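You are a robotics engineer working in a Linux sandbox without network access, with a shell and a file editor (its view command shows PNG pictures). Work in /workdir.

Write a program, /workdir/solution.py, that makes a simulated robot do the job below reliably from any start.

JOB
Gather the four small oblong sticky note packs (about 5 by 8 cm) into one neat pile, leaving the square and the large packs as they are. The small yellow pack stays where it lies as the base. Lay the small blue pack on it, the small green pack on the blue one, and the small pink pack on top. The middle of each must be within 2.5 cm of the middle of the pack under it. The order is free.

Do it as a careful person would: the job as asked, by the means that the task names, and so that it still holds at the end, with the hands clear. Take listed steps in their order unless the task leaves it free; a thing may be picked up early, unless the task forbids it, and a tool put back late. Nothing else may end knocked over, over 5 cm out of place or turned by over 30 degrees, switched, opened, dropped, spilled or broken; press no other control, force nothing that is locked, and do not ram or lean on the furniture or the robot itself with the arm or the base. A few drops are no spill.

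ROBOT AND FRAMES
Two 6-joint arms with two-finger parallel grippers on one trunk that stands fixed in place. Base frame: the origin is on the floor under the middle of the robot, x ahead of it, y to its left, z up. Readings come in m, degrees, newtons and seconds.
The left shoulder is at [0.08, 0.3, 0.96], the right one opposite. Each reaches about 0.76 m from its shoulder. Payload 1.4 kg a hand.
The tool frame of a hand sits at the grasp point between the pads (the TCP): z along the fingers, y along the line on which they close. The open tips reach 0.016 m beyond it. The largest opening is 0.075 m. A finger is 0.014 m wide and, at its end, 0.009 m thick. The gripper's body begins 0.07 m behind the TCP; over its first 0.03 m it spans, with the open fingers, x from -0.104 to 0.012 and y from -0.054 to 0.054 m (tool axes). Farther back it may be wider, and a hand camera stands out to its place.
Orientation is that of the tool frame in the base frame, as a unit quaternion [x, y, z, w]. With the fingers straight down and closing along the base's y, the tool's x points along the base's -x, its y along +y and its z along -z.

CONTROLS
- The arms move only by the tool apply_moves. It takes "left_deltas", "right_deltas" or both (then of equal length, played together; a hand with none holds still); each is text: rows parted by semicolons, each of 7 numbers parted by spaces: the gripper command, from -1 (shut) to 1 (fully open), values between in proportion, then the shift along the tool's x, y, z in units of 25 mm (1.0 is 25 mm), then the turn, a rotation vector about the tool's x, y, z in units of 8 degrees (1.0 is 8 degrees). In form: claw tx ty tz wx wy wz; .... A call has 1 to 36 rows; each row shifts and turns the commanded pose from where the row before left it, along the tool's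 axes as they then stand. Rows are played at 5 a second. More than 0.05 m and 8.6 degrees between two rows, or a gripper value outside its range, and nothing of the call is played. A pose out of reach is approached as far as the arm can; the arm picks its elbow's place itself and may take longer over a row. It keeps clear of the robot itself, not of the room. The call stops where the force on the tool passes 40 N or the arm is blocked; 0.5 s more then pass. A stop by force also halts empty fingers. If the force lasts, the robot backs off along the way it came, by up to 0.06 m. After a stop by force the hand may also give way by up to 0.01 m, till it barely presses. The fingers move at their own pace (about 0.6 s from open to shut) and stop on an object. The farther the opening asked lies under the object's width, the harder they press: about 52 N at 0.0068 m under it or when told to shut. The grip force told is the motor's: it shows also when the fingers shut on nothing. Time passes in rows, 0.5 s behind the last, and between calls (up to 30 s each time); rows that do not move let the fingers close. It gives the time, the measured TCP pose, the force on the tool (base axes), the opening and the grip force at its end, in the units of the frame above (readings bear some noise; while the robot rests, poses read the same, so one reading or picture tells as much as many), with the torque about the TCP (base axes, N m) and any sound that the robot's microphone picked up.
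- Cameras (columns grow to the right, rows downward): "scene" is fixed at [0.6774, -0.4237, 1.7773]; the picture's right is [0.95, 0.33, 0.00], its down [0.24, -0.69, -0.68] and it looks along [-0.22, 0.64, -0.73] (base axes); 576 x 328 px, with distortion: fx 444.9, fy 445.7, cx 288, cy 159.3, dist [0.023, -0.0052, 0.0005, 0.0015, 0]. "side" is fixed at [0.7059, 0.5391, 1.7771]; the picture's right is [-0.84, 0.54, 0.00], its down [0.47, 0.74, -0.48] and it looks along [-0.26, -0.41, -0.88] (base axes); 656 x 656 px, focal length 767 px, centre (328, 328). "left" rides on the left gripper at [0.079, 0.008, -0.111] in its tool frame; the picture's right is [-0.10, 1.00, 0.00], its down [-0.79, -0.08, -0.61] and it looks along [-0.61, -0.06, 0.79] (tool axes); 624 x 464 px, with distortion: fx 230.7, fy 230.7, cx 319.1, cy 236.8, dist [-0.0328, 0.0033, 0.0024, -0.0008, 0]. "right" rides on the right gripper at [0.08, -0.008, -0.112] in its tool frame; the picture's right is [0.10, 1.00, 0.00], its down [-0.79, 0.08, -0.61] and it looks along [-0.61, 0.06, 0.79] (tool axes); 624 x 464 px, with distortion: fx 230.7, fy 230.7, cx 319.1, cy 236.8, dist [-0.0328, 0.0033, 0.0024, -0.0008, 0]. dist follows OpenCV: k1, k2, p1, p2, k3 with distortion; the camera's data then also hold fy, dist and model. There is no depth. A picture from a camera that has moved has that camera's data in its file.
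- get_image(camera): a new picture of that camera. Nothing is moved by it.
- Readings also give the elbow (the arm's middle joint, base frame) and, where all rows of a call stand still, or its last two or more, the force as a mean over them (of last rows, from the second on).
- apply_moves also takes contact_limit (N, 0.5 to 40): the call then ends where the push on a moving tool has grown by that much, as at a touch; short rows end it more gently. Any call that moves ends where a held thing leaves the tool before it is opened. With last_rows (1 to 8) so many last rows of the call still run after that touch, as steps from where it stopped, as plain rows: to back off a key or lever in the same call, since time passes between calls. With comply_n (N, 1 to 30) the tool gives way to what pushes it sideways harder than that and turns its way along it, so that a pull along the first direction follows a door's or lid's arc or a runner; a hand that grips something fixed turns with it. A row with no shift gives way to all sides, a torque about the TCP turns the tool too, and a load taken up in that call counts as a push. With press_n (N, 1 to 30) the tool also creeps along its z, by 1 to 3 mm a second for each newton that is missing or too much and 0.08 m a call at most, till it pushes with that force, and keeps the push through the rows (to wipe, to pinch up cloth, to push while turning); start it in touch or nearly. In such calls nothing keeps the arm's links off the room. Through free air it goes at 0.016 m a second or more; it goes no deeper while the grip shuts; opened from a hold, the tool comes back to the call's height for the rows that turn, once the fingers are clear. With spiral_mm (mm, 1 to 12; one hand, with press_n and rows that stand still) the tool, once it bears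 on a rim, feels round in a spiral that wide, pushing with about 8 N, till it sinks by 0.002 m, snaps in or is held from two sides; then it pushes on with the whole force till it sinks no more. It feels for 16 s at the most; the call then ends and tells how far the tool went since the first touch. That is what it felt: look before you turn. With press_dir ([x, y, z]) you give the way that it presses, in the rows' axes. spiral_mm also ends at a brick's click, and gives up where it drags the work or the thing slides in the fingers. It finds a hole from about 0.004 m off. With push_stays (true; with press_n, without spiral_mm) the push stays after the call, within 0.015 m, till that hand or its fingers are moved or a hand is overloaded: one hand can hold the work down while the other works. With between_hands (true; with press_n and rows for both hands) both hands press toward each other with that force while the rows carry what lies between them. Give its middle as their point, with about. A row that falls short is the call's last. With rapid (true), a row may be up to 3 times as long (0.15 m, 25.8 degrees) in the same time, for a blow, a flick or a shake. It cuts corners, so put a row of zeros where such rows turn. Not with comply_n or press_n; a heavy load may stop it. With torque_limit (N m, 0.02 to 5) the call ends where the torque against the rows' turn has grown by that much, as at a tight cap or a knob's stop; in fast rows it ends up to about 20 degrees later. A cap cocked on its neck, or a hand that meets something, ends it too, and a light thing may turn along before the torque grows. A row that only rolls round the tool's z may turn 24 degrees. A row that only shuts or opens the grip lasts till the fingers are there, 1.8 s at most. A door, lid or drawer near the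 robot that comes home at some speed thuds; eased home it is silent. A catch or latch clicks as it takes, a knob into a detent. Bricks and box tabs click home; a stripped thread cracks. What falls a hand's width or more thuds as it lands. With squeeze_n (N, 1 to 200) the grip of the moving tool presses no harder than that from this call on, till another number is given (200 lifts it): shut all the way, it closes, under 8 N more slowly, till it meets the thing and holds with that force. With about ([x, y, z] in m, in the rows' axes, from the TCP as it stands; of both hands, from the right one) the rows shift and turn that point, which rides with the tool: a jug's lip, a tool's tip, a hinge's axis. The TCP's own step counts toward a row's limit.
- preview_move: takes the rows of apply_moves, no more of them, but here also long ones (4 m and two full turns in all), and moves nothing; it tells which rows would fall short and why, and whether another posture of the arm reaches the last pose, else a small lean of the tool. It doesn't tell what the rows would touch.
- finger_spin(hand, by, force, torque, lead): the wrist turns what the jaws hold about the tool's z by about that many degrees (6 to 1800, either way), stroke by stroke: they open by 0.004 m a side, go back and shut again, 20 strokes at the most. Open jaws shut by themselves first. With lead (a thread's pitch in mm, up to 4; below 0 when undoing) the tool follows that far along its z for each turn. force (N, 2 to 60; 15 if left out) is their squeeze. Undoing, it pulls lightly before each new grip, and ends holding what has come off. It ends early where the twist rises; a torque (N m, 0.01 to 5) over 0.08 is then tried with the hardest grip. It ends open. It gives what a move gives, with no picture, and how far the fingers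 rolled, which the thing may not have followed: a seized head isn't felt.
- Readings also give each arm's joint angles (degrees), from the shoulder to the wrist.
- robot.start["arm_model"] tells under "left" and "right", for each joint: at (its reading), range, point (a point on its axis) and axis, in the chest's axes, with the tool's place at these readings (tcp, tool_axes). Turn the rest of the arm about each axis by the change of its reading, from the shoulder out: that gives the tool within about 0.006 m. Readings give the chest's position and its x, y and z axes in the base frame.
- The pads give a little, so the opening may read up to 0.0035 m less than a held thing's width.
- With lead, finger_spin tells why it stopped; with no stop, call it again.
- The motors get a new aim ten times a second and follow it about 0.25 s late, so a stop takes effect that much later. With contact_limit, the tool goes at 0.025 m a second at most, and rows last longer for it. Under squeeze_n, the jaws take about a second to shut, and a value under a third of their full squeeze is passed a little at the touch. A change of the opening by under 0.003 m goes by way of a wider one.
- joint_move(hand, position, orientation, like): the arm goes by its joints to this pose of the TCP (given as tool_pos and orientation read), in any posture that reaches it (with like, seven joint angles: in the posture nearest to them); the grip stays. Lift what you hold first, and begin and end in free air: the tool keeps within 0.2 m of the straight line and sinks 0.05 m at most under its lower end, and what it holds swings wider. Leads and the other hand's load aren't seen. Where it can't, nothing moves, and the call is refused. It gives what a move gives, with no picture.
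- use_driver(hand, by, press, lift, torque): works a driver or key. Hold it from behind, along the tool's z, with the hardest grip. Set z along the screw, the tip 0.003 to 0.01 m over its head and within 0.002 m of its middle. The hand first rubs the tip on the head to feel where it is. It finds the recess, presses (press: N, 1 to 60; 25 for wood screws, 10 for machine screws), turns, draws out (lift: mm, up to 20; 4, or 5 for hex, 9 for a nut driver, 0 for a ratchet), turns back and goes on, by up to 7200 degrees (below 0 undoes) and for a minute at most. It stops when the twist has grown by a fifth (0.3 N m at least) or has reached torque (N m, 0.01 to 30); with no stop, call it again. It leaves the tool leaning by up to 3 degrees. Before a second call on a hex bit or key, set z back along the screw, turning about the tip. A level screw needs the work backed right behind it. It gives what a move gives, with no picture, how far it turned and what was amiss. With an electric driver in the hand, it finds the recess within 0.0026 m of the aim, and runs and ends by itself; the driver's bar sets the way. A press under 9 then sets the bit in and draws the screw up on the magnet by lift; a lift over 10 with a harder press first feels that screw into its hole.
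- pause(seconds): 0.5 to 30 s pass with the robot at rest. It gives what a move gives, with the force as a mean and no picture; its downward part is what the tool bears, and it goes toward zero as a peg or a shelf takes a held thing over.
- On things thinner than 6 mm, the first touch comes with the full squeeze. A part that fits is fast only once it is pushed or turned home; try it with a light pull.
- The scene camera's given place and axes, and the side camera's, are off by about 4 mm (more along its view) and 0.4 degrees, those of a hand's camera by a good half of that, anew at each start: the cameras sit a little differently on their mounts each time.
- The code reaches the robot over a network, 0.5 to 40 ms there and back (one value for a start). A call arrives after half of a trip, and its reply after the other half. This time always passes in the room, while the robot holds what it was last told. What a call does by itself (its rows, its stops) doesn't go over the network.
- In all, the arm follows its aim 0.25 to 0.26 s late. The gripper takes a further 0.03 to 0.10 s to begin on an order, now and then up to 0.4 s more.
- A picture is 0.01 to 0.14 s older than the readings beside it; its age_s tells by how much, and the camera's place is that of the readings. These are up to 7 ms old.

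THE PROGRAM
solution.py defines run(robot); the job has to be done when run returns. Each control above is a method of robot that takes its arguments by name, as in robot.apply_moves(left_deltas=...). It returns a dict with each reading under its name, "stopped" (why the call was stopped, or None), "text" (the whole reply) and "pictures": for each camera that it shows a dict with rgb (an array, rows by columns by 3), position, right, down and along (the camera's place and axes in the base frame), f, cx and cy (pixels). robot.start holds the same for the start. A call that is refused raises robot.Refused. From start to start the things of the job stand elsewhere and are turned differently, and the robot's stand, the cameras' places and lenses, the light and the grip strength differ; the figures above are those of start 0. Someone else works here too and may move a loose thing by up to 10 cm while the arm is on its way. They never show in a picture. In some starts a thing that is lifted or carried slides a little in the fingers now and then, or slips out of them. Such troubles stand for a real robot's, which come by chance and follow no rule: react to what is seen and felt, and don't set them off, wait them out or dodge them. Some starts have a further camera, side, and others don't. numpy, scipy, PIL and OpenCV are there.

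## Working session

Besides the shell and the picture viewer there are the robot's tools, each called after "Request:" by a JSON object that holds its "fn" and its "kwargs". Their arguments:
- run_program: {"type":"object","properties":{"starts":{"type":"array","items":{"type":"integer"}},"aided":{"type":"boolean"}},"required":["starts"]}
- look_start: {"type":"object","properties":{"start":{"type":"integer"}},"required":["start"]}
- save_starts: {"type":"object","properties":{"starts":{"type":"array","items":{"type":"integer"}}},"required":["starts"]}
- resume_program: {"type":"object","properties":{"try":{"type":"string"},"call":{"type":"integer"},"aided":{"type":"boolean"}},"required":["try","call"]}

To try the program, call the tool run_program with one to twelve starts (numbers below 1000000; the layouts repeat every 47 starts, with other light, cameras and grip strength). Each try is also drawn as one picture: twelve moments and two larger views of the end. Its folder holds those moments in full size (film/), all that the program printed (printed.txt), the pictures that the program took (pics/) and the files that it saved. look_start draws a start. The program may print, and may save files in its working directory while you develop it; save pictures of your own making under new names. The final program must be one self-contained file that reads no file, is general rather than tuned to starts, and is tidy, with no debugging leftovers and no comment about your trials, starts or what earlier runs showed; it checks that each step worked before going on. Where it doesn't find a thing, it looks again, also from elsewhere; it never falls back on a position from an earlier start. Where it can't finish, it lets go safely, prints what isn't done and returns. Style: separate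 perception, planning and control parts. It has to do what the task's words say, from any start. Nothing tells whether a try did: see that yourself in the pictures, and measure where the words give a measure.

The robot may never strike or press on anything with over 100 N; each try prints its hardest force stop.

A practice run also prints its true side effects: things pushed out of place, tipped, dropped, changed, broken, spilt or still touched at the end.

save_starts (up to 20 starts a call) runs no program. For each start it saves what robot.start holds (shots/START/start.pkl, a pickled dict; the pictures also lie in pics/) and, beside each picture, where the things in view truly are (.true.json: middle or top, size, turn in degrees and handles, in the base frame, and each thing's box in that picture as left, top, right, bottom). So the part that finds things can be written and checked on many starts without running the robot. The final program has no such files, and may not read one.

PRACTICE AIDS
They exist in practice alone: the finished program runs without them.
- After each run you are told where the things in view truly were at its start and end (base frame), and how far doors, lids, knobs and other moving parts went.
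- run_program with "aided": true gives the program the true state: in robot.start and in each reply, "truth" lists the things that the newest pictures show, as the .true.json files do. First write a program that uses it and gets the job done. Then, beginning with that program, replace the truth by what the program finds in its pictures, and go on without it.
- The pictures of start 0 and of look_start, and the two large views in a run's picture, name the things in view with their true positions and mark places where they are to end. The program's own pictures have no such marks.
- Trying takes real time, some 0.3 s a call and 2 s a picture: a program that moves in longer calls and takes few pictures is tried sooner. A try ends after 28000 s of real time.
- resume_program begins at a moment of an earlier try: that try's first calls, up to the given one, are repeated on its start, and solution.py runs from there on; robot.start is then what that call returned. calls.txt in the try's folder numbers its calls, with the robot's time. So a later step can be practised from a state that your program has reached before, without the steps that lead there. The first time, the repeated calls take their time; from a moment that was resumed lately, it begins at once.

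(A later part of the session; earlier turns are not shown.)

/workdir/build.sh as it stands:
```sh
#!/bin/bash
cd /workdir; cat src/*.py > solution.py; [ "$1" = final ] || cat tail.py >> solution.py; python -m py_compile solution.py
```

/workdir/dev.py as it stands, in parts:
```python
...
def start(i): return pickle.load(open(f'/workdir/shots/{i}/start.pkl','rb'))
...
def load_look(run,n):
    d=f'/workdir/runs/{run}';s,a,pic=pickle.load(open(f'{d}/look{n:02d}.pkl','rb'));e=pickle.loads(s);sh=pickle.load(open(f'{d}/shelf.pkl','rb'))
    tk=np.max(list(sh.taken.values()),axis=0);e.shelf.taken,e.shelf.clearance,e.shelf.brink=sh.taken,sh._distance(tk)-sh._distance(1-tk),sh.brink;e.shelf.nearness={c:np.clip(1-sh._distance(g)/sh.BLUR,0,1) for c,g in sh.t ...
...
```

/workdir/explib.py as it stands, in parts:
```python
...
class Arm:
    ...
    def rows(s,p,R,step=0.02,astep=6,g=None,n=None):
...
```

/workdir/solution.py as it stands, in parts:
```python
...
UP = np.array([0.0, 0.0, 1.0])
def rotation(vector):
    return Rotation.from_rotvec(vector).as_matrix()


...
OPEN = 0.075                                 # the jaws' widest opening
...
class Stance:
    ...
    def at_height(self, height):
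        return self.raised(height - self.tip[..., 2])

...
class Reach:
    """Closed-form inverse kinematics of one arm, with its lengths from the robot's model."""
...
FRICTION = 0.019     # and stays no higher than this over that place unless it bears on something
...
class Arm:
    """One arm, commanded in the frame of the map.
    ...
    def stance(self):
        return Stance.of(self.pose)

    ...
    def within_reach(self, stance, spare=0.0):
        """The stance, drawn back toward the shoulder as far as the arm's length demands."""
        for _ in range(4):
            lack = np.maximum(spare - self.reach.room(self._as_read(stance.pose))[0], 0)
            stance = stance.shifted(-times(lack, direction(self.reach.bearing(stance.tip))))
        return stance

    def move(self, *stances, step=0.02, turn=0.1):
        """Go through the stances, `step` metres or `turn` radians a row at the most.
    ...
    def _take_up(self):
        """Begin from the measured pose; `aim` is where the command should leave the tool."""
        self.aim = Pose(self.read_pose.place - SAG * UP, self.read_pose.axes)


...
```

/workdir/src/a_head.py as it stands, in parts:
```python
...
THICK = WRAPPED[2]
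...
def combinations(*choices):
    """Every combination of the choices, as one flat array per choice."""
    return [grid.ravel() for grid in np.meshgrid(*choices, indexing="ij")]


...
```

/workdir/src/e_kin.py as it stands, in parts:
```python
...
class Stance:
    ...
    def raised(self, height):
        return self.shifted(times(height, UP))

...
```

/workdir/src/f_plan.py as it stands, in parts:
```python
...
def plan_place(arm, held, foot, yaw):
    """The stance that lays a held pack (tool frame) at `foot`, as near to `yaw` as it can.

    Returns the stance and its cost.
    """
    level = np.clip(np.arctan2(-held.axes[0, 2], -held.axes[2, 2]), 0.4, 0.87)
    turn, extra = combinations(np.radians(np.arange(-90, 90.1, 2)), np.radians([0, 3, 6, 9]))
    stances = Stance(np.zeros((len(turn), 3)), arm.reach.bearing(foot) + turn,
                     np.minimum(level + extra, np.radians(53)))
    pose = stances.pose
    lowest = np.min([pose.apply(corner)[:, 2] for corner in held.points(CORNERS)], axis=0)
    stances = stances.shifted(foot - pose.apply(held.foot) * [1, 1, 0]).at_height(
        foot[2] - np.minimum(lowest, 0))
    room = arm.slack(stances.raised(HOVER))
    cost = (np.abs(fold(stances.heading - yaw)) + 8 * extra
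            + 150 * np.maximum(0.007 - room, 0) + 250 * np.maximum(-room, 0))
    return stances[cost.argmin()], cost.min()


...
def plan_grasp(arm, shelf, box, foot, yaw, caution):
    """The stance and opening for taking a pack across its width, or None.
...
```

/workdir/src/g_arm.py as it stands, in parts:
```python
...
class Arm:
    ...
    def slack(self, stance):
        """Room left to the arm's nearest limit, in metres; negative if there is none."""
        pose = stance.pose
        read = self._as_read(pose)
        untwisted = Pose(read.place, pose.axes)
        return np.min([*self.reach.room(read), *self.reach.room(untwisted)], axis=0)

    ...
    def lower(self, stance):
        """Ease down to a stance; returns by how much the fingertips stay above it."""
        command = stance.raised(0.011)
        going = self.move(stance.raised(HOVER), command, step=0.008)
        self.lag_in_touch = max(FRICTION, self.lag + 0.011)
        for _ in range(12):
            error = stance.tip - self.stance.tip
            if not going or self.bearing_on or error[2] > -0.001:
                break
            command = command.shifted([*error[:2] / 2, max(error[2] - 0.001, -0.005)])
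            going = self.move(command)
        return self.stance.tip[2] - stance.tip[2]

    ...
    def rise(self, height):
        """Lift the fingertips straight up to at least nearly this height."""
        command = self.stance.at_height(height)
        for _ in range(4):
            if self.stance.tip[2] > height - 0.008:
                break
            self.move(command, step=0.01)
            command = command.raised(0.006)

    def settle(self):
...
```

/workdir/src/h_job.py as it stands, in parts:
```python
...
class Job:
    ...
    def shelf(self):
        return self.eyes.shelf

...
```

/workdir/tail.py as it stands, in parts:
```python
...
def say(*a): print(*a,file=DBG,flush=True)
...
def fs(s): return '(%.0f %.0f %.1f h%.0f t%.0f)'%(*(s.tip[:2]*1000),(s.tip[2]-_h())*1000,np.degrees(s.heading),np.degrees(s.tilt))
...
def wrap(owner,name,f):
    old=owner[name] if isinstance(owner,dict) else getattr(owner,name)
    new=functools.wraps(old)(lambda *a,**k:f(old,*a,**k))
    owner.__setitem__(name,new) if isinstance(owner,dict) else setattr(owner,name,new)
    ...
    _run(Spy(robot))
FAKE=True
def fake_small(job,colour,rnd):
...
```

```bash
cd /workdir && cat src/*.py > solution.py && python - <<'EOF'
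from dev import *
import dev
sys.modules['dev']=dev
e,a,pic=load_look('033_start204',17)
R={k:(v.tolist() if isinstance(v,np.ndarray) else float(v)) for k,v in vars(e.arm.reach).items()}
open('solution.py','a').write('''
def run(robot):
    np.set_printoptions(suppress=True,precision=1)
    arm=Arm.__new__(Arm);arm.robot,arm.side=robot,'left';arm.reach=Reach.__new__(Reach)
    for k,v in %r.items(): setattr(arm.reach,k,np.array(v))
    arm.reading=robot.start;arm.offset=np.array([-3.5,-4.8,-13.7])/1000;arm.twist=rotation(np.radians([-2,3.8,3.7]));arm.opening=OPEN;arm.lag_in_touch=FRICTION;arm._take_up()
    def show(t): print(t,(arm.stance.tip-0.92*UP)*1000,np.degrees(arm.stance.tilt).round(),arm.reading['left_joint angles'],arm.reading['left_force'],arm.reading['stopped'] and arm.reading['stopped'][:20])
    show('start')
    for k in range(4):
        ok=arm.move(arm.within_reach(arm.stance.at_height(0.92+0.06),0.02),step=0.01);show('up')
        if ok: break
'''%R)
EOF
```

```text
(no output)
```

Request:
{"fn": "resume_program", "kwargs": {"try": "033_start204", "call": 107, "aided": true}}

```text
start 204: the program ran to its end; ended at 213 s after 1 calls; force stops 1, the hardest at 40 N; side effects: none; picture: runs/034_start204/film.png
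truly, at the start (base frame, m): small sticky note pack middle [0.562, 0.25, 0.925], turned 64.0 degrees; small sticky note pack middle [0.64, 0.394, 0.925], turned 105.0 degrees; small sticky note pack middle [0.587, 0.141, 0.925], turned 32.0 degrees; small sticky note pack middle [0.527, 0.407, 0.925], turned -178.0 degrees; bottle cap middle [0.545, 0.301, 0.826], turned -91.0 degrees; bottle cap middle [0.545, 0.238, 0.826], turned -89.0 degrees; bottle cap middle [0.545, 0.365, 0.826], turned -87.0 degrees; bottle cap middle [0.545, 0.174, 0.826], turned -94.0 degrees; bottle cap middle [0.597, 0.258, 0.826], turned -90.0 degrees; rice wine bottle middle [0.545, 0.301, 0.731], turned -91.0 degrees; bottle cap middle [0.597, 0.193, 0.826], turned -86.0 degrees; rice wine bottle middle [0.545, 0.238, 0.731], turned -89.0 degrees; rice wine bottle middle [0.545, 0.365, 0.731], turned -87.0 degrees; bottle cap middle [0.545, 0.111, 0.826], turned -85.0 degrees; rice wine bottle middle [0.545, 0.174, 0.731], turned -94.0 degrees; rice wine bottle middle [0.597, 0.258, 0.731], turned -90.0 degrees
truly, at the end (base frame, m): small sticky note pack middle [0.636, 0.393, 0.935], turned -28.0 degrees; small sticky note pack middle [0.64, 0.394, 0.925], turned 105.0 degrees; small sticky note pack middle [0.633, 0.394, 0.945], turned -21.0 degrees; small sticky note pack middle [0.624, 0.379, 0.956], turned 177.0 degrees; large sticky note pack middle [0.737, 0.394, 0.925], turned -84.0 degrees; bottle cap middle [0.545, 0.365, 0.826], turned -87.0 degrees; extra large sticky note pack middle [0.585, 0.536, 0.925], turned -73.0 degrees; bottle cap middle [0.545, 0.301, 0.826], turned -91.0 degrees; large sticky note pack middle [0.743, 0.279, 0.935], turned -90.0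 degrees; large sticky note pack middle [0.577, 0.56, 0.935], turned -82.0 degrees; large sticky note pack middle [0.738, 0.272, 0.925], turned -85.0 degrees; bottle cap middle [0.597, 0.258, 0.826], turned -90.0 degrees; square sticky note pack middle [0.691, 0.55, 0.925], turned -105.0 degrees; bottle cap middle [0.545, 0.238, 0.826], turned -89.0 degrees; bottle cap middle [0.597, 0.193, 0.826], turned -86.0 degrees; bottle cap middle [0.545, 0.174, 0.826], turned -94.0 degrees
start [607.8 375.   60.3] 32.0 [-9.2, 48.7, 0.0, 32.1, 64.2, 82.9, -15.2] [2.5, 1.2, 0.4] None
up [585.7 373.   66.1] 32.0 [-9.4, 39.7, 0.0, 46.7, 58.8, 82.9, -15.2] [7.8, 1.2, 3.3] None
```

```bash
cd /workdir && python - <<'EOF'
def sub(path, old, new):
    s=open(path).read()
    assert s.count(old)==1, (path, old, s.count(old))
    open(path,'w').write(s.replace(old,new))
F,G,H='src/f_plan.py','src/g_arm.py','src/h_job.py'
sub(F,'''    Returns the stance and its cost.
''','''    The pack is held level if the arm's length allows. Returns the stance and its cost.
''')
sub(F,'''    turn, extra = combinations(np.radians(np.arange(-90, 90.1, 2)), np.radians([0, 3, 6, 9]))
''','''    turn, extra = np.radians(combinations(np.arange(-90, 91, 2), np.arange(0, 28, 3)))
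''')
sub(G,'''        command = stance.raised(0.011)
''','''        stance = self.within_reach(stance, 0.003)
        command = stance.raised(0.011)
''')
sub(G,'''            self.move(command, step=0.01)
            command = command.raised(0.006)
''','''            if not self.move(command, step=0.01):
                command = self.within_reach(command, 0.02)   # a straight arm misreads its force
            command = command.raised(0.006)
''')
EOF
cat > pp.py <<'EOF'
from dev import *
import dev
sys.modules['dev']=dev
e,a,pic=load_look('033_start204',17)
g=e.shelf.packs['green'];s,c=plan_place(e.arm,e.held,g.foot+UP*THICK,g.yaw)
print(s.tip*1000,np.degrees([s.heading,s.tilt]),c,e.arm.slack(s)*1000,np.degrees(np.arctan2(-e.held.axes[0,2],-e.held.axes[2,2])))
e,a,pic=load_look('033_start204',14)
t=time.time();print(plan_grasp(e.arm,e.shelf,e.shelf.packs['blue'],g.foot,g.yaw,0),time.time()-t)
EOF
OMP_NUM_THREADS=1 python pp.py; ./build.sh
```

```text
[630.4 392.5 961.9] [-0.8 40.9] 2.8915558132376598 14.95761792450323 22.67969019040731
None 0.11884140968322754
```

```bash
cd /workdir && cat >> tail.py <<'EOF'
SLIPS=4
def slipplay(old,self,rows):
    j=G.get('job');rnd=G.setdefault('rnd2',np.random.default_rng(1+int(self.robot.start['pictures']['scene']['rgb'].sum())))
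    if j and j.eyes and j.eyes.held is not None and self.opening==0 and len(rows)>5 and G.get('slips',0)<SLIPS and rnd.random()<(0.15 if len(rows)<10 and np.sum(rows,0)[2]<0 else 0.55):
        G['slips']=G.get('slips',0)+1;old(self,rows[:rnd.integers(len(rows)//3,len(rows))])
        self.opening=0.062;old(self,[np.zeros(6)]);self.opening=0.0;old(self,[np.zeros(6)]);self._take_up()
        say('    STOPPED fake: left the tool',fs(self.stance),self.gap);return False
    return old(self,rows)
wrap(Arm,'_play',slipplay)
EOF
sed -i 's/^FAKE=True/FAKE=False/' tail.py; ./build.sh
```

```text
(no output)
```

Request:
{"fn": "run_program", "kwargs": {"starts": [206,207,208,209,216,262,263,309], "aided": true}}

```text
start 206: the program ran to its end; ended at 309 s after 156 calls; force stops 0; side effects: none; picture: runs/035_start206/film.png
truly, at the start (base frame, m): small sticky note pack middle [0.476, 0.235, 0.925], turned -111.0 degrees; small sticky note pack middle [0.582, 0.367, 0.925], turned -67.0 degrees; small sticky note pack middle [0.485, 0.045, 0.925], turned -66.0 degrees; small sticky note pack middle [0.494, 0.385, 0.925], turned -90.0 degrees; bottle cap middle [0.495, 0.301, 0.826], turned -91.0 degrees; bottle cap middle [0.495, 0.238, 0.826], turned -89.0 degrees; bottle cap middle [0.495, 0.365, 0.826], turned -87.0 degrees; bottle cap middle [0.495, 0.174, 0.826], turned -94.0 degrees; face mask pouch middle [0.543, -0.296, 1.001], turned -98.0 degrees; bottle cap middle [0.547, 0.258, 0.826], turned -90.0 degrees; rice wine bottle middle [0.495, 0.301, 0.731], turned -91.0 degrees; rice wine bottle middle [0.495, 0.238, 0.731], turned -89.0 degrees; rice wine bottle middle [0.495, 0.365, 0.731], turned -87.0 degrees; face mask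 pouch middle [0.536, -0.188, 1.003], turned -94.0 degrees; bottle cap middle [0.547, 0.193, 0.826], turned -86.0 degrees; bottle cap middle [0.495, 0.111, 0.826], turned -85.0 degrees
truly, at the end (base frame, m): small sticky note pack middle [0.588, 0.369, 0.935], turned 129.0 degrees; small sticky note pack middle [0.582, 0.366, 0.925], turned -67.0 degrees; small sticky note pack middle [0.588, 0.372, 0.945], turned -45.0 degrees; small sticky note pack middle [0.595, 0.374, 0.956], turned 141.0 degrees; extra large sticky note pack middle [0.535, 0.536, 0.925], turned -73.0 degrees; large sticky note pack middle [0.687, 0.394, 0.925], turned -84.0 degrees; large sticky note pack middle [0.527, 0.56, 0.935], turned -82.0 degrees; large sticky note pack middle [0.693, 0.279, 0.935], turned -90.0 degrees; large sticky note pack middle [0.688, 0.272, 0.925], turned -85.0 degrees; bottle cap middle [0.547, 0.258, 0.826], turned -90.0 degrees; face mask pouch middle [0.543, -0.296, 1.001], turned -98.0 degrees; bottle cap middle [0.495, 0.238, 0.826], turned -89.0 degrees; face mask pouch middle [0.536, -0.188, 1.003], turned -94.0 degrees; square sticky note pack middle [0.641, 0.55, 0.925], turned -105.0 degrees; bottle cap middle [0.547, 0.193, 0.826], turned -86.0 degrees; bottle cap middle [0.495, 0.174, 0.826], turned -94.0 degrees
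The four small packs are piled: yellow, blue, green, pink.

start 207: the program ran to its end; ended at 1021 s after 459 calls; force stops 0; side effects: notes yellow m1 was pushed out of place; picture: runs/035_start207/film.png
truly, at the start (base frame, m): small sticky note pack middle [0.515, 0.2, 0.925], turned 149.0 degrees; small sticky note pack middle [0.592, 0.332, 0.925], turned -82.0 degrees; small sticky note pack middle [0.498, 0.002, 0.925], turned -88.0 degrees; small sticky note pack middle [0.482, 0.333, 0.925], turned 34.0 degrees; bottle cap middle [0.495, 0.315, 0.826], turned -87.0 degrees; bottle cap middle [0.495, 0.251, 0.826], turned -91.0 degrees; bottle cap middle [0.495, 0.188, 0.826], turned -89.0 degrees; face mask pouch middle [0.536, -0.238, 1.003], turned -94.0 degrees; rice wine bottle middle [0.495, 0.315, 0.731], turned -87.0 degrees; face mask pouch middle [0.543, -0.346, 1.001], turned -98.0 degrees; rice wine bottle middle [0.495, 0.251, 0.731], turned -91.0 degrees; bottle cap middle [0.495, 0.124, 0.826], turned -94.0 degrees; bottle cap middle [0.547, 0.208, 0.826], turned -90.0 degrees; rice wine bottle middle [0.495, 0.188, 0.731], turned -89.0 degrees; bottle cap middle [0.547, 0.143, 0.826], turned -86.0 degrees; extra large sticky note pack middle [0.535, 0.486, 0.925], turned -73.0 degrees
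truly, at the end (base frame, m): small sticky note pack middle [0.618, 0.37, 0.935], turned 135.0 degrees; small sticky note pack middle [0.623, 0.385, 0.925], turned -91.0 degrees; small sticky note pack middle [0.614, 0.356, 0.945], turned -64.0 degrees; small sticky note pack middle [0.509, 0.281, 0.925], turned -1.0 degrees; extra large sticky note pack middle [0.535, 0.486, 0.925], turned -73.0 degrees; large sticky note pack middle [0.527, 0.51, 0.935], turned -82.0 degrees; face mask pouch middle [0.536, -0.238, 1.003], turned -94.0 degrees; face mask pouch middle [0.543, -0.346, 1.001], turned -98.0 degrees; bottle cap middle [0.495, 0.188, 0.826], turned -89.0 degrees; bottle cap middle [0.547, 0.208, 0.826], turned -90.0 degrees; large sticky note pack middle [0.695, 0.341, 0.925], turned -89.0 degrees; large sticky note pack middle [0.693, 0.229, 0.935], turned -90.0 degrees; large sticky note pack middle [0.688, 0.222, 0.925], turned -85.0 degrees; face mask pouch middle [0.587, -0.221, 0.998], turned -92.0 degrees; bottle cap middle [0.495, 0.124, 0.826], turned -94.0 degrees; square sticky note pack middle [0.641, 0.5, 0.925], turned -105.0 degrees
Not finished (the small green pack can't be grasped). Not on the pile: green, pink.

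start 208: the program ran to its end; ended at 226 s after 120 calls; force stops 0; side effects: none; picture: runs/035_start208/film.png
truly, at the start (base frame, m): small sticky note pack middle [0.515, 0.198, 0.925], turned 53.0 degrees; small sticky note pack middle [0.582, 0.305, 0.925], turned 102.0 degrees; small sticky note pack middle [0.517, 0.101, 0.925], turned 15.0 degrees; small sticky note pack middle [0.492, 0.336, 0.925], turned 81.0 degrees; bottle cap middle [0.495, 0.315, 0.826], turned -87.0 degrees; bottle cap middle [0.495, 0.251, 0.826], turned -91.0 degrees; bottle cap middle [0.495, 0.188, 0.826], turned -89.0 degrees; face mask pouch middle [0.536, -0.238, 1.003], turned -94.0 degrees; rice wine bottle middle [0.495, 0.315, 0.731], turned -87.0 degrees; face mask pouch middle [0.543, -0.346, 1.001], turned -98.0 degrees; rice wine bottle middle [0.495, 0.251, 0.731], turned -91.0 degrees; bottle cap middle [0.495, 0.124, 0.826], turned -94.0 degrees; bottle cap middle [0.547, 0.208, 0.826], turned -90.0 degrees; rice wine bottle middle [0.495, 0.188, 0.731], turned -89.0 degrees; bottle cap middle [0.547, 0.143, 0.826], turned -86.0 degrees; lid middle [0.51, 0.435, 0.722], turned -100.0 degrees
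truly, at the end (base frame, m): small sticky note pack middle [0.578, 0.298, 0.935], turned -66.0 degrees; small sticky note pack middle [0.582, 0.305, 0.925], turned 102.0 degrees; small sticky note pack middle [0.581, 0.298, 0.945], turned -55.0 degrees; small sticky note pack middle [0.576, 0.298, 0.956], turned -51.0 degrees; extra large sticky note pack middle [0.535, 0.486, 0.925], turned -73.0 degrees; bottle cap middle [0.495, 0.315, 0.826], turned -87.0 degrees; large sticky note pack middle [0.687, 0.344, 0.925], turned -84.0 degrees; bottle cap middle [0.495, 0.251, 0.826], turned -91.0 degrees; large sticky note pack middle [0.527, 0.51, 0.935], turned -82.0 degrees; large sticky note pack middle [0.693, 0.229, 0.935], turned -90.0 degrees; large sticky note pack middle [0.688, 0.222, 0.925], turned -85.0 degrees; face mask pouch middle [0.536, -0.238, 1.003], turned -94.0 degrees; face mask pouch middle [0.543, -0.346, 1.001], turned -98.0 degrees; bottle cap middle [0.547, 0.208, 0.826], turned -90.0 degrees; bottle cap middle [0.495, 0.188, 0.826], turned -89.0 degrees; square sticky note pack middle [0.641, 0.5, 0.925], turned -105.0 degrees
The four small packs are piled: yellow, blue, green, pink.

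start 209: the program ran to its end; ended at 275 s after 154 calls; force stops 0; side effects: none; picture: runs/035_start209/film.png
truly, at the start (base frame, m): small sticky note pack middle [0.513, 0.177, 0.925], turned -28.0 degrees; small sticky note pack middle [0.592, 0.332, 0.925], turned -82.0 degrees; small sticky note pack middle [0.474, 0.015, 0.925], turned 90.0 degrees; small sticky note pack middle [0.49, 0.34, 0.925], turned -49.0 degrees; bottle cap middle [0.495, 0.315, 0.826], turned -87.0 degrees; bottle cap middle [0.495, 0.251, 0.826], turned -91.0 degrees; bottle cap middle [0.495, 0.188, 0.826], turned -89.0 degrees; face mask pouch middle [0.536, -0.238, 1.003], turned -94.0 degrees; face mask pouch middle [0.543, -0.346, 1.001], turned -98.0 degrees; rice wine bottle middle [0.495, 0.315, 0.731], turned -87.0 degrees; rice wine bottle middle [0.495, 0.251, 0.731], turned -91.0 degrees; bottle cap middle [0.547, 0.208, 0.826], turned -90.0 degrees; bottle cap middle [0.495, 0.124, 0.826], turned -94.0 degrees; rice wine bottle middle [0.495, 0.188, 0.731], turned -89.0 degrees; bottle cap middle [0.547, 0.143, 0.826], turned -86.0 degrees; extra large sticky note pack middle [0.535, 0.486, 0.925], turned -73.0 degrees
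truly, at the end (base frame, m): small sticky note pack middle [0.593, 0.328, 0.935], turned -54.0 degrees; small sticky note pack middle [0.592, 0.333, 0.925], turned -82.0 degrees; small sticky note pack middle [0.597, 0.328, 0.945], turned 129.0 degrees; small sticky note pack middle [0.594, 0.329, 0.956], turned -52.0 degrees; extra large sticky note pack middle [0.535, 0.486, 0.925], turned -73.0 degrees; large sticky note pack middle [0.687, 0.344, 0.925], turned -84.0 degrees; large sticky note pack middle [0.527, 0.51, 0.935], turned -82.0 degrees; large sticky note pack middle [0.693, 0.229, 0.935], turned -90.0 degrees; large sticky note pack middle [0.688, 0.222, 0.925], turned -85.0 degrees; face mask pouch middle [0.536, -0.238, 1.003], turned -94.0 degrees; face mask pouch middle [0.543, -0.346, 1.001], turned -98.0 degrees; square sticky note pack middle [0.641, 0.5, 0.925], turned -105.0 degrees; bottle cap middle [0.547, 0.208, 0.826], turned -90.0 degrees; bottle cap middle [0.495, 0.188, 0.826], turned -89.0 degrees; bottle cap middle [0.547, 0.143, 0.826], turned -86.0 degrees; face mask pouch middle [0.587, -0.221, 0.998], turned -92.0 degrees
The four small packs are piled: yellow, blue, green, pink.

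start 216: the program ran to its end; ended at 282 s after 139 calls; force stops 0; side effects: none; picture: runs/035_start216/film.png
truly, at the start (base frame, m): small sticky note pack middle [0.52, -0.281, 0.925], turned 126.0 degrees; small sticky note pack middle [0.689, -0.219, 0.925], turned -127.0 degrees; small sticky note pack middle [0.488, -0.377, 0.925], turned -25.0 degrees; small sticky note pack middle [0.608, -0.139, 0.925], turned -103.0 degrees; bottle cap middle [0.428, -0.342, 0.826], turned -130.0 degrees; bottle cap middle [0.384, -0.387, 0.826], turned -135.0 degrees; bottle cap middle [0.473, -0.297, 0.826], turned -139.0 degrees; bottle cap middle [0.339, -0.432, 0.826], turned -131.0 degrees; bottle cap middle [0.432, -0.412, 0.826], turned -131.0 degrees; bottle cap middle [0.518, -0.252, 0.826], turned -134.0 degrees; rice wine bottle middle [0.429, -0.342, 0.731], turned -130.0 degrees; bottle cap middle [0.387, -0.458, 0.826], turned -138.0 degrees; rice wine bottle middle [0.384, -0.387, 0.731], turned -135.0 degrees; rice wine bottle middle [0.473, -0.297, 0.731], turned -139.0 degrees; rice wine bottle middle [0.339, -0.432, 0.731], turned -131.0 degrees; square sticky note pack middle [0.427, -0.471, 0.925], turned -138.0 degrees
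truly, at the end (base frame, m): small sticky note pack middle [0.688, -0.222, 0.935], turned -155.0 degrees; small sticky note pack middle [0.689, -0.219, 0.925], turned -127.0 degrees; small sticky note pack middle [0.688, -0.22, 0.945], turned 15.0 degrees; small sticky note pack middle [0.692, -0.216, 0.956], turned -167.0 degrees; bottle cap middle [0.518, -0.252, 0.826], turned -134.0 degrees; bottle cap middle [0.563, -0.208, 0.826], turned -136.0 degrees; bottle cap middle [0.569, -0.275, 0.826], turned -135.0 degrees; bottle cap middle [0.473, -0.297, 0.826], turned -139.0 degrees; large sticky note pack middle [0.688, -0.363, 0.935], turned -135.0 degrees; large sticky note pack middle [0.679, -0.365, 0.925], turned -130.0 degrees; large sticky note pack middle [0.589, -0.463, 0.936], turned -139.0 degrees; bottle cap middle [0.608, -0.163, 0.826], turned -132.0 degrees; large sticky note pack middle [0.582, -0.458, 0.925], turned -138.0 degrees; bottle cap middle [0.428, -0.342, 0.826], turned -130.0 degrees; large sticky note pack middle [0.764, -0.278, 0.925], turned -129.0 degrees; square sticky note pack middle [0.427, -0.471, 0.925], turned -138.0 degrees
The four small packs are piled: yellow, blue, green, pink.

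start 262: the program ran to its end; ended at 259 s after 108 calls; force stops 0; side effects: none; picture: runs/035_start262/film.png
truly, at the start (base frame, m): small sticky note pack middle [0.522, -0.256, 0.925], turned 80.0 degrees; small sticky note pack middle [0.689, -0.219, 0.925], turned -127.0 degrees; small sticky note pack middle [0.488, -0.364, 0.925], turned -36.0 degrees; small sticky note pack middle [0.608, -0.142, 0.925], turned 83.0 degrees; bottle cap middle [0.428, -0.342, 0.826], turned -130.0 degrees; bottle cap middle [0.384, -0.387, 0.826], turned -135.0 degrees; bottle cap middle [0.473, -0.297, 0.826], turned -139.0 degrees; bottle cap middle [0.339, -0.432, 0.826], turned -131.0 degrees; bottle cap middle [0.478, -0.366, 0.826], turned -135.0 degrees; bottle cap middle [0.518, -0.252, 0.826], turned -134.0 degrees; bottle cap middle [0.387, -0.458, 0.826], turned -138.0 degrees; rice wine bottle middle [0.429, -0.342, 0.731], turned -130.0 degrees; rice wine bottle middle [0.384, -0.387, 0.731], turned -135.0 degrees; bottle cap middle [0.524, -0.321, 0.826], turned -131.0 degrees; rice wine bottle middle [0.473, -0.297, 0.731], turned -139.0 degrees; rice wine bottle middle [0.339, -0.432, 0.731], turned -131.0 degrees
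truly, at the end (base frame, m): small sticky note pack middle [0.689, -0.222, 0.935], turned 11.0 degrees; small sticky note pack middle [0.69, -0.219, 0.925], turned -127.0 degrees; small sticky note pack middle [0.684, -0.232, 0.945], turned 9.0 degrees; small sticky note pack middle [0.696, -0.228, 0.956], turned 12.0 degrees; bottle cap middle [0.518, -0.252, 0.826], turned -134.0 degrees; large sticky note pack middle [0.688, -0.363, 0.935], turned -135.0 degrees; bottle cap middle [0.569, -0.275, 0.826], turned -135.0 degrees; large sticky note pack middle [0.679, -0.365, 0.925], turned -130.0 degrees; bottle cap middle [0.563, -0.208, 0.826], turned -136.0 degrees; bottle cap middle [0.473, -0.297, 0.826], turned -139.0 degrees; bottle cap middle [0.524, -0.321, 0.826], turned -131.0 degrees; large sticky note pack middle [0.589, -0.463, 0.936], turned -139.0 degrees; large sticky note pack middle [0.582, -0.458, 0.925], turned -138.0 degrees; bottle cap middle [0.608, -0.163, 0.826], turned -132.0 degrees; bottle cap middle [0.478, -0.366, 0.826], turned -135.0 degrees; bottle cap middle [0.428, -0.342, 0.826], turned -130.0 degrees
The four small packs are piled: yellow, blue, green, pink.

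start 263: the program ran to its end; ended at 199 s after 82 calls; force stops 0; side effects: none; picture: runs/035_start263/film.png
truly, at the start (base frame, m): small sticky note pack middle [0.52, -0.281, 0.925], turned 126.0 degrees; small sticky note pack middle [0.689, -0.219, 0.925], turned -127.0 degrees; small sticky note pack middle [0.488, -0.377, 0.925], turned -25.0 degrees; small sticky note pack middle [0.608, -0.139, 0.925], turned -103.0 degrees; bottle cap middle [0.384, -0.387, 0.826], turned -135.0 degrees; bottle cap middle [0.473, -0.297, 0.826], turned -139.0 degrees; bottle cap middle [0.339, -0.432, 0.826], turned -131.0 degrees; bottle cap middle [0.518, -0.252, 0.826], turned -134.0 degrees; bottle cap middle [0.387, -0.458, 0.826], turned -138.0 degrees; rice wine bottle middle [0.429, -0.342, 0.731], turned -130.0 degrees; rice wine bottle middle [0.384, -0.387, 0.731], turned -135.0 degrees; rice wine bottle middle [0.473, -0.297, 0.731], turned -139.0 degrees; rice wine bottle middle [0.339, -0.432, 0.731], turned -131.0 degrees; square sticky note pack middle [0.427, -0.471, 0.925], turned -138.0 degrees; bottle cap middle [0.563, -0.208, 0.826], turned -136.0 degrees; rice wine bottle middle [0.432, -0.412, 0.731], turned -131.0 degrees
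truly, at the end (base frame, m): small sticky note pack middle [0.694, -0.222, 0.935], turned -162.0 degrees; small sticky note pack middle [0.689, -0.219, 0.925], turned -127.0 degrees; small sticky note pack middle [0.686, -0.229, 0.945], turned 16.0 degrees; small sticky note pack middle [0.69, -0.217, 0.956], turned -171.0 degrees; bottle cap middle [0.518, -0.252, 0.826], turned -134.0 degrees; bottle cap middle [0.563, -0.208, 0.826], turned -136.0 degrees; bottle cap middle [0.569, -0.275, 0.826], turned -135.0 degrees; large sticky note pack middle [0.688, -0.363, 0.935], turned -135.0 degrees; large sticky note pack middle [0.679, -0.365, 0.925], turned -130.0 degrees; bottle cap middle [0.608, -0.163, 0.826], turned -132.0 degrees; large sticky note pack middle [0.589, -0.463, 0.936], turned -139.0 degrees; large sticky note pack middle [0.582, -0.458, 0.925], turned -138.0 degrees; square sticky note pack middle [0.427, -0.471, 0.925], turned -138.0 degrees; large sticky note pack middle [0.764, -0.278, 0.925], turned -129.0 degrees; large sticky note pack middle [0.498, -0.547, 0.935], turned -139.0 degrees; extra large sticky note pack middle [0.758, -0.07, 0.925], turned -118.0 degrees
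The four small packs are piled: yellow, blue, green, pink.

start 309: the program ran to its end; ended at 321 s after 134 calls; force stops 0; side effects: none; picture: runs/035_start309/film.png
truly, at the start (base frame, m): small sticky note pack middle [0.522, -0.256, 0.925], turned 80.0 degrees; small sticky note pack middle [0.689, -0.219, 0.925], turned -127.0 degrees; small sticky note pack middle [0.488, -0.364, 0.925], turned -36.0 degrees; small sticky note pack middle [0.608, -0.142, 0.925], turned 83.0 degrees; bottle cap middle [0.428, -0.342, 0.826], turned -130.0 degrees; bottle cap middle [0.384, -0.387, 0.826], turned -135.0 degrees; bottle cap middle [0.473, -0.297, 0.826], turned -139.0 degrees; bottle cap middle [0.339, -0.432, 0.826], turned -131.0 degrees; bottle cap middle [0.478, -0.366, 0.826], turned -135.0 degrees; bottle cap middle [0.518, -0.252, 0.826], turned -134.0 degrees; rice wine bottle middle [0.429, -0.342, 0.731], turned -130.0 degrees; rice wine bottle middle [0.384, -0.387, 0.731], turned -135.0 degrees; bottle cap middle [0.524, -0.321, 0.826], turned -131.0 degrees; rice wine bottle middle [0.473, -0.297, 0.731], turned -139.0 degrees; rice wine bottle middle [0.339, -0.432, 0.731], turned -131.0 degrees; square sticky note pack middle [0.427, -0.471, 0.925], turned -138.0 degrees
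truly, at the end (base frame, m): small sticky note pack middle [0.705, -0.21, 0.935], turned 24.0 degrees; small sticky note pack middle [0.69, -0.219, 0.925], turned -127.0 degrees; small sticky note pack middle [0.702, -0.221, 0.945], turned 17.0 degrees; small sticky note pack middle [0.7, -0.225, 0.956], turned 19.0 degrees; bottle cap middle [0.518, -0.252, 0.826], turned -134.0 degrees; bottle cap middle [0.563, -0.208, 0.826], turned -136.0 degrees; bottle cap middle [0.569, -0.275, 0.826], turned -135.0 degrees; bottle cap middle [0.473, -0.297, 0.826], turned -139.0 degrees; bottle cap middle [0.524, -0.321, 0.826], turned -131.0 degrees; large sticky note pack middle [0.688, -0.363, 0.935], turned -135.0 degrees; large sticky note pack middle [0.679, -0.365, 0.925], turned -130.0 degrees; large sticky note pack middle [0.589, -0.463, 0.936], turned -139.0 degrees; bottle cap middle [0.608, -0.163, 0.826], turned -132.0 degrees; large sticky note pack middle [0.582, -0.458, 0.925], turned -138.0 degrees; bottle cap middle [0.478, -0.366, 0.826], turned -135.0 degrees; bottle cap middle [0.428, -0.342, 0.826], turned -130.0 degrees
The four small packs are piled: yellow, blue, green, pink.
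```

```bash
cd /workdir && python sm.py 035
```

```text
035_start206 S lag -22..22 | 7/10 3/10 7/11 y1 |  Sc kb pl SLIP i kb pl SLIP i kb pl SLIP i kb pl SLIP i kg pl i kp pl i i L
035_start207 S lag -24..27 | 16/10 15/10 129/-20 y61 |  Sc kb pl SLIP i kg pl SLIP i kg pl SLIP i kg BIG pl SLIP i kp pl SLIP i kp pl i PUSHg? SEEK PUSHg kp pl i kp pl SLIP i kg pl <b5> i kp pl <b48> <y50> <g32> i kp pl i PUSHg PUSHg PUSHg PUSHg PUSHg i PUSHg PUSHg PUSHg i PUSHg PUSHg i PUSHg BIG PUSHg PUSHg i PUSHg i PUSHg PUSHg i PUSHg i PUSHg i PUSHg i PUSHg i PUSHg i PUSHg i L
035_start208 S lag -22..5 | 8/10 3/10 5/11 y0 |  S BIGc kb pl SLIP i kg pl SLIP i PUSHg? SEEK PUSHg i kp pl SLIP i kp pl SLIP i i L
035_start209 S lag -18..37 | 5/10 4/10 3/11 y1 |  Sc kb pl SLIP SLIP i kb pl SLIP i kg pl SLIP SLIP i kg pl SLIP SLIP i kg pl i kp pl i i L
035_start216 S lag -18..35 | 3/10 2/10 6/11 y0 |  Sc kb pl SLIP i kb pl SLIP i kb pl SLIP i kg pl SLIP i kg pl SLIP i kp pl i i L
035_start262 S lag -22..43 | 3/10 11/10 13/11 y1 |  Sc kb pl i kg pl SLIP i kp pl SLIP SLIP i kp pl i i L
035_start263 S lag -16..12 | 6/10 11/10 13/11 y0 |  Sc kb pl SLIP i kg pl SLIP i kp pl i i L
035_start309 S lag -11..17 | 17/10 11/10 4/11 y1 |  Sc kb pl SLIP i kb pl SLIP i kb pl SLIP i kg pl SLIP i kp pl SLIP i kp pl i i L
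```

```bash
cd /workdir && grep -v '^        ' runs/035_start207/dbg.txt | sed -e 's/off \[[^]]*\] \[[^]]*\] //' -e 's/ gap.*sl/ sl/' | cut -c1-170 | awk '/== pick p/{f=1} f' | head -125
```

```text
== pick p[479 338 -0 y34 l0] (479 338 1.5 h32 t44) 0.0750
    look 13 at (482 339 55.9 h31 t44) y[598 337 -0 y-82 l0] p[479 339 -0 y34 l0] b[595 330 10 y-53 l0] g[596 316 20 y-52 l0]   5.2s
       true b[594 327 10 y-53 l0] y[592 332 0 y-82 l0] g[594 315 20 y-52 l0] p[482 333 0 y34 l0]
    look 14 at (479 338 37.9 h32 t44) y[598 337 -0 y-81 l0] p[480 339 -0 y34 l0] b[595 330 10 y-53 l0] g[596 315 20 y-52 l0]   4.0s
       true b[594 327 10 y-53 l0] y[592 332 0 y-82 l0] g[594 315 20 y-52 l0] p[482 333 0 y34 l0]
     lower (480 339 1.5 h32 t44) at (480 339 0.5 h32 t44) sl 100 t172
     set_opening 0.0000 at (480 339 -0.2 h32 t45) sl 100 t173
== place .
    STOPPED fake: left the tool (594 320 64.2 h-48 t45) 0.0
== inspect p[594 321 64 y-48 l1]
    look 15 None at (550 319 66.3 h3 t34) y[598 337 -0 y-82 l0] b[596 331 10 y-54 l0] g[596 315 20 y-52 l0]? p[590 320 30 y-47 l0]   17.0s
       true b[594 327 10 y-53 l0] y[592 333 0 y-82 l0] g[593 316 20 y-52 l0] p[587 315 31 y-47 l0]
   plan_grasp -> ((590 320 31.5 h-47 t44) 0.0750) 0.4s
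== pick p[590 320 30 y-47 l0] (590 320 31.5 h-47 t44) 0.0750
    look 16 at (590 318 71.4 h-46 t42) y[598 336 -0 y-82 l0] b[596 331 10 y-53 l0] g[596 316 20 y-52 l0] p[590 319 30 y-47 l0]   5.6s
       true b[594 327 10 y-53 l0] y[592 333 0 y-82 l0] g[593 316 20 y-52 l0] p[587 315 31 y-47 l0]
    look 17 at (590 320 50.9 h-47 t43) y[598 336 -0 y-82 l0] b[596 331 10 y-53 l0] g[596 316 20 y-52 l0] p[590 319 30 y-47 l0]   4.2s
       true b[594 327 10 y-53 l0] y[592 333 0 y-82 l0] g[593 316 20 y-52 l0] p[587 315 31 y-47 l0]
     lower (590 319 31.5 h-47 t44) at (590 320 31.3 h-47 t43) sl 28 t214
     set_opening 0.0000 at (589 319 31.2 h-47 t43) sl 29 t216
== place .
    look 18 at (521 263 51.3 h-5 t42) y[597 336 -0 y-81 l0] b[596 331 10 y-53 l0]? g[588 310 20 y-49 l0]  held p[521 262 51 y-5 l1] 6.0s
       true b[594 327 10 y-53 l0] y[592 333 0 y-82 l0] g[590 312 20 y-50 l0] p[519 255 50 y-5 l1]
     lower (520 260 4.5 h-5 t43) at (520 260 3.7 h-5 t43) sl 118 t231
     set_opening 0.0750 at (520 260 3.5 h-5 t43) sl 118 t232
== inspect p[520 260 0 y-4 l0] pink
    look 19 pink at (474 264 66.1 h-6 t35) y[596 336 -0 y-81 l0] b[595 330 10 y-53 l0] g[589 311 20 y-49 l0] p[518 260 0 y-6 l0]   7.2s
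       true b[594 327 10 y-53 l0] y[592 333 0 y-82 l0] g[590 312 20 y-50 l0] p[518 253 0 y-5 l0]
   plan_grasp -> None 0.3s
== push g[589 311 20 y-49 l0]
   plan_push -> ((535 304 1.5 h1 t44) (548 320 0.0 h1 t44) g[597 315 0 y-58 l0]) 3.2s
    look 20 at (533 302 63.6 h-1 t44) y[596 336 -0 y-82 l0] b[594 330 10 y-54 l0] g[590 312 20 y-50 l0] p[518 259 0 y-6 l0]   8.9s
       true b[594 327 10 y-53 l0] y[592 333 0 y-82 l0] g[590 312 20 y-50 l0] p[518 253 0 y-5 l0]
    look 21 at (535 305 56.0 h-0 t44) y[596 337 -0 y-82 l0] b[594 330 10 y-54 l0] g[590 312 20 y-50 l0] p[518 259 0 y-6 l0]   6.6s
       true b[594 327 10 y-53 l0] y[592 333 0 y-82 l0] g[590 312 20 y-50 l0] p[518 253 0 y-5 l0]
     lower (536 306 1.5 h-0 t44) at (536 306 0.5 h-0 t44) sl 121 t260
     sweep (536 306 1.5 h-0 t44) (550 322 0.0 h-0 t44) at (549 320 0.8 h0 t44) sl 119 t262
    look 22 green at (549 320 36.8 h1 t43) y[596 336 -0 y-82 l0] b[595 330 10 y-54 l0] p[518 259 0 y-6 l0] LOST ['green']  7.0s
       true b[595 328 10 y-53 l0] y[593 333 0 y-82 l0] g[599 317 20 y-60 l0] p[518 253 0 y-5 l0]
== seek
    look 23 at (445 298 113.0 h0 t28) y[596 336 -0 y-82 l0] b[594 329 10 y-54 l0] p[518 260 0 y-5 l0] g[613 315 10 y-62 l0]   7.4s
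       true b[595 328 10 y-53 l0] y[593 333 0 y-82 l0] g[599 317 20 y-60 l0] p[518 253 0 y-5 l0]
   plan_grasp -> None 0.1s
== push g[613 315 10 y-62 l0]
   plan_push -> ((610 250 1.5 h-5 t44) (607 265 0.0 h-5 t44) g[613 323 0 y-64 l0]) 2.5s
    look 24 at (600 253 52.3 h-6 t43) y[597 336 -0 y-82 l0] b[595 331 10 y-54 l0] p[518 259 0 y-6 l0] g[600 317 20 y-60 l0]   6.1s
       true b[595 328 10 y-53 l0] y[593 333 0 y-82 l0] g[599 317 20 y-60 l0] p[518 253 0 y-5 l0]
   plan_grasp -> ((518 259 1.5 h-6 t44) 0.0750) 0.1s
== pick p[518 259 0 y-6 l0] (518 259 1.5 h-6 t44) 0.0750
    look 25 at (519 261 50.5 h-6 t43) y[597 337 -0 y-82 l0] b[595 330 10 y-54 l0] p[518 259 0 y-5 l0] g[600 316 20 y-60 l0]   3.8s
       true b[595 328 10 y-53 l0] y[593 333 0 y-82 l0] g[599 317 20 y-60 l0] p[518 253 0 y-5 l0]
    look 26 at (519 260 30.9 h-6 t43) y[597 337 -0 y-82 l0] b[595 330 10 y-54 l0] p[518 259 0 y-5 l0] g[599 316 20 y-60 l0]   4.0s
       true b[595 328 10 y-53 l0] y[593 333 0 y-82 l0] g[599 317 20 y-60 l0] p[518 253 0 y-5 l0]
     lower (518 259 1.5 h-5 t44) at (518 259 0.5 h-6 t44) sl 122 t300
     set_opening 0.0000 at (519 259 0.8 h-6 t44) sl 122 t301
== place .
    look 27 at (597 317 59.7 h-49 t42) y[596 336 -0 y-83 l0] b[595 331 10 y-53 l0] g[600 316 20 y-61 l0]  held p[597 317 58 y-49 l2] 4.5s
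       true b[595 328 10 y-53 l0] y[593 333 0 y-82 l0] g[599 317 20 y-60 l0] p[596 313 59 y-49 l2]
     lower (599 321 34.6 h-50 t44) at (599 320 34.5 h-50 t43) sl 11 t315
     set_opening 0.0750 at (600 320 35.6 h-50 t43) sl 11 t316
== inspect p[598 321 30 y-50 l0] pink
    look 28 pink at (555 319 82.1 h2 t36) y[597 337 -0 y-82 l0] b[595 330 10 y-54 l0] g[601 316 20 y-61 l0] p[599 321 30 y-49 l0]   6.3s
       true b[595 328 10 y-53 l0] y[593 333 0 y-82 l0] g[599 317 20 y-60 l0] p[596 317 31 y-49 l0]
   plan_grasp -> ((594 327 31.5 h-47 t44) 0.0750) 0.1s
== pick p[599 321 30 y-49 l0] (594 327 31.5 h-47 t44) 0.0750
    look 29 at (596 325 70.2 h-47 t43) y[597 336 -0 y-83 l0] b[595 331 10 y-53 l0] g[601 317 20 y-61 l0] p[599 321 30 y-49 l0]   4.1s
       true b[595 328 10 y-53 l0] y[593 333 0 y-82 l0] g[599 317 20 y-60 l0] p[596 317 31 y-49 l0]
    look 30 at (593 325 52.4 h-48 t43) y[597 336 -0 y-82 l0] b[595 331 10 y-53 l0] g[601 317 20 y-61 l0] p[599 321 30 y-49 l0]   4.6s
       true b[595 328 10 y-53 l0] y[593 333 0 y-82 l0] g[599 317 20 y-60 l0] p[596 317 31 y-49 l0]
     lower (593 327 31.5 h-47 t44) at (593 326 29.9 h-48 t43) sl 23 t356
     set_opening 0.0000 at (594 326 30.3 h-48 t43) sl 24 t358
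== place .
    STOPPED stopped in row 22 (left hand): the held thing left the tool; the commanded pose is now the measured one (516 296 54.7 h-9 t43) 0.0001 [-4.0, 0.1, -1.9]
== inspect p[523 295 54 y-9 l1]
    look 31 None at (482 301 68.8 h-1 t35) y[601 341 -0 y-82 l0] b[595 331 10 y-53 l0]? g[600 317 20 y-60 l0] p[534 296 0 y-42 l0]   9.7s
       true b[595 328 10 y-53 l0] y[593 333 0 y-82 l0] g[596 314 20 y-58 l0] p[530 286 0 y-41 l1]
   plan_grasp -> ((588 337 21.5 h-44 t44) 0.0750) 0.1s
== pick g[600 317 20 y-60 l0] (588 337 21.5 h-44 t44) 0.0750
    look 32 at (589 335 61.1 h-45 t43) y[599 338 -0 y-83 l0] b[597 333 10 y-54 l0] g[600 316 20 y-60 l0] p[533 295 0 y-43 l0]   5.8s
       true b[595 328 10 y-53 l0] y[593 333 0 y-82 l0] g[596 314 20 y-58 l0] p[530 286 0 y-41 l1]
    look 33 at (589 336 44.2 h-44 t44) y[599 338 -0 y-83 l0] b[597 333 10 y-54 l0] g[600 316 20 y-59 l0] p[533 294 0 y-43 l0]   4.1s
       true b[595 328 10 y-53 l0] y[593 333 0 y-82 l0] g[596 314 20 y-58 l0] p[530 286 0 y-41 l1]
     lower (588 337 21.5 h-43 t44) at (588 336 20.7 h-44 t43) sl 40 t390
     set_opening 0.0000 at (589 337 21.7 h-44 t44) sl 41 t392
== place .
    look 34 at (586 355 49.8 h-55 t42) y[600 338 -0 y-83 l0] b[596 327 10 y-44 l0] p[533 294 0 y-43 l0]  held g[601 333 47 y-54 l5] 4.9s
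       true b[593 323 10 y-43 l0] y[592 332 0 y-82 l0] g[598 327 46 y-53 l5] p[530 286 0 y-41 l1]
     lower (583 354 24.7 h-55 t46) at (583 353 24.8 h-55 t44) sl 17 t404
     set_opening 0.0750 at (583 353 24.8 h-55 t44) sl 17 t405
== inspect g[598 331 20 y-55 l0] green
    look 35 green at (552 328 67.6 h4 t36) y[600 338 -0 y-84 l0] b[596 327 10 y-44 l0] p[533 294 0 y-43 l0] g[599 327 20 y-55 l0]   7.3s
       true b[593 323 10 y-43 l0] y[592 332 0 y-82 l0] g[595 326 20 y-53 l0] p[530 286 0 y-41 l1]
   plan_grasp -> ((521 305 1.5 h-23 t44) 0.0750) 0.1s
== pick p[533 294 0 y-43 l0] (521 305 1.5 h-23 t44) 0.0750
    look 36 at (520 305 52.0 h-23 t41) y[600 338 -0 y-83 l0] b[596 327 10 y-44 l0] p[533 294 0 y-43 l0] g[599 327 20 y-55 l0]   4.5s
       true b[593 323 10 y-43 l0] y[592 332 0 y-82 l0] g[595 326 20 y-53 l0] p[530 286 0 y-41 l1]
    look 37 at (522 306 28.5 h-23 t42) y[599 338 -0 y-84 l0] b[596 327 10 y-44 l0] p[534 294 0 y-42 l0] g[593 329 20 y-48 l0]   6.8s
       true b[593 323 10 y-43 l0] y[592 332 0 y-82 l0] g[595 326 20 y-53 l0] p[530 286 0 y-41 l1]
     lower (522 305 1.5 h-22 t44) at (522 305 1.6 h-23 t44) sl 112 t435
     set_opening 0.0000 at (522 303 0.6 h-23 t44) sl 112 t436
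== place .
    look 38 at (578 330 59.5 h-51 t44) y[599 338 -0 y-84 l0]? b[596 327 10 y-44 l0]? g[600 342 20 y-64 l0]  held p[592 312 60 y-51 l1] 6.8s
       true b[611 368 10 y-43 l0] y[610 379 0 y-79 l0] g[605 356 20 y-60 l0] p[602 317 58 y-47 l1]
    look 39 at (586 357 56.6 h-48 t45) y[599 338 -0 y-84 l0]? b[596 327 10 y-44 l0]? g[600 342 20 y-64 l0]  held p[602 340 57 y-48 l0] 6.3s
       true b[611 368 10 y-43 l0] y[610 379 0 y-79 l0] g[605 356 20 y-60 l0] p[610 346 55 y-44 l1]
     lower (584 357 33.0 h-48 t45) at (587 358 33.1 h-48 t45) sl 15 t456
     set_opening 0.0750 at (587 357 32.1 h-48 t45) sl 15 t458
== inspect p[603 340 30 y-48 l0] pink
    look 40 pink at (560 337 77.3 h5 t35) y[599 338 -0 y-84 l0]? b[596 327 10 y-44 l0]? g[601 342 20 y-63 l0] p[610 336 30 y-47 l0]   12.1s
       true b[611 368 10 y-43 l0] y[610 379 0 y-79 l0] g[605 356 20 y-60 l0] p[611 346 31 y-44 l0]
   plan_grasp -> ((599 348 31.5 h-47 t48) 0.0750) 0.1s
== pick p[610 336 30 y-47 l0] (599 348 31.5 h-47 t48) 0.0750
    look 41 at (604 345 67.7 h-47 t47) y[599 338 -0 y-84 l0]? b[596 327 10 y-44 l0]? g[602 342 20 y-63 l0] p[609 336 30 y-47 l0]   5.7s
       true b[611 368 10 y-43 l0] y[610 379 0 y-79 l0] g[605 356 20 y-60 l0] p[611 346 31 y-44 l0]
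    look 42 at (600 346 49.4 h-48 t47) y[599 338 -0 y-84 l0]? b[596 327 10 y-44 l0]? g[602 342 20 y-64 l0] p[609 336 30 y-47 l0]   5.5s
       true b[611 368 10 y-43 l0] y[610 379 0 y-79 l0] g[605 356 20 y-60 l0] p[611 346 31 y-44 l0]
     lower (598 348 31.5 h-47 t48) at (599 346 32.2 h-47 t47) sl 16 t498
     set_opening 0.0000 at (599 347 32.1 h-47 t47) sl 18 t500
== place .
    look 43 at (500 284 54.2 h-2 t46) y[599 338 -0 y-84 l0]? b[596 327 10 y-44 l0]? g[603 342 20 y-63 l0]  held p[516 284 52 y-1 l1] 5.3s
       true b[611 368 10 y-43 l0] y[610 379 0 y-79 l0] g[605 356 20 y-60 l0] p[515 288 51 y0 l1]
     lower (494 278 5.7 h-3 t46) at (494 277 4.6 h-3 t46) sl 129 t515
     set_opening 0.0750 at (495 277 5.0 h-3 t46) sl 130 t516
== inspect p[510 276 0 y-2 l0] pink
    look 44 pink at (466 278 75.5 h-4 t37) y[599 338 -0 y-84 l0]? b[596 327 10 y-44 l0]? g[602 342 20 y-63 l0] p[508 275 0 y-3 l0]   8.7s
```

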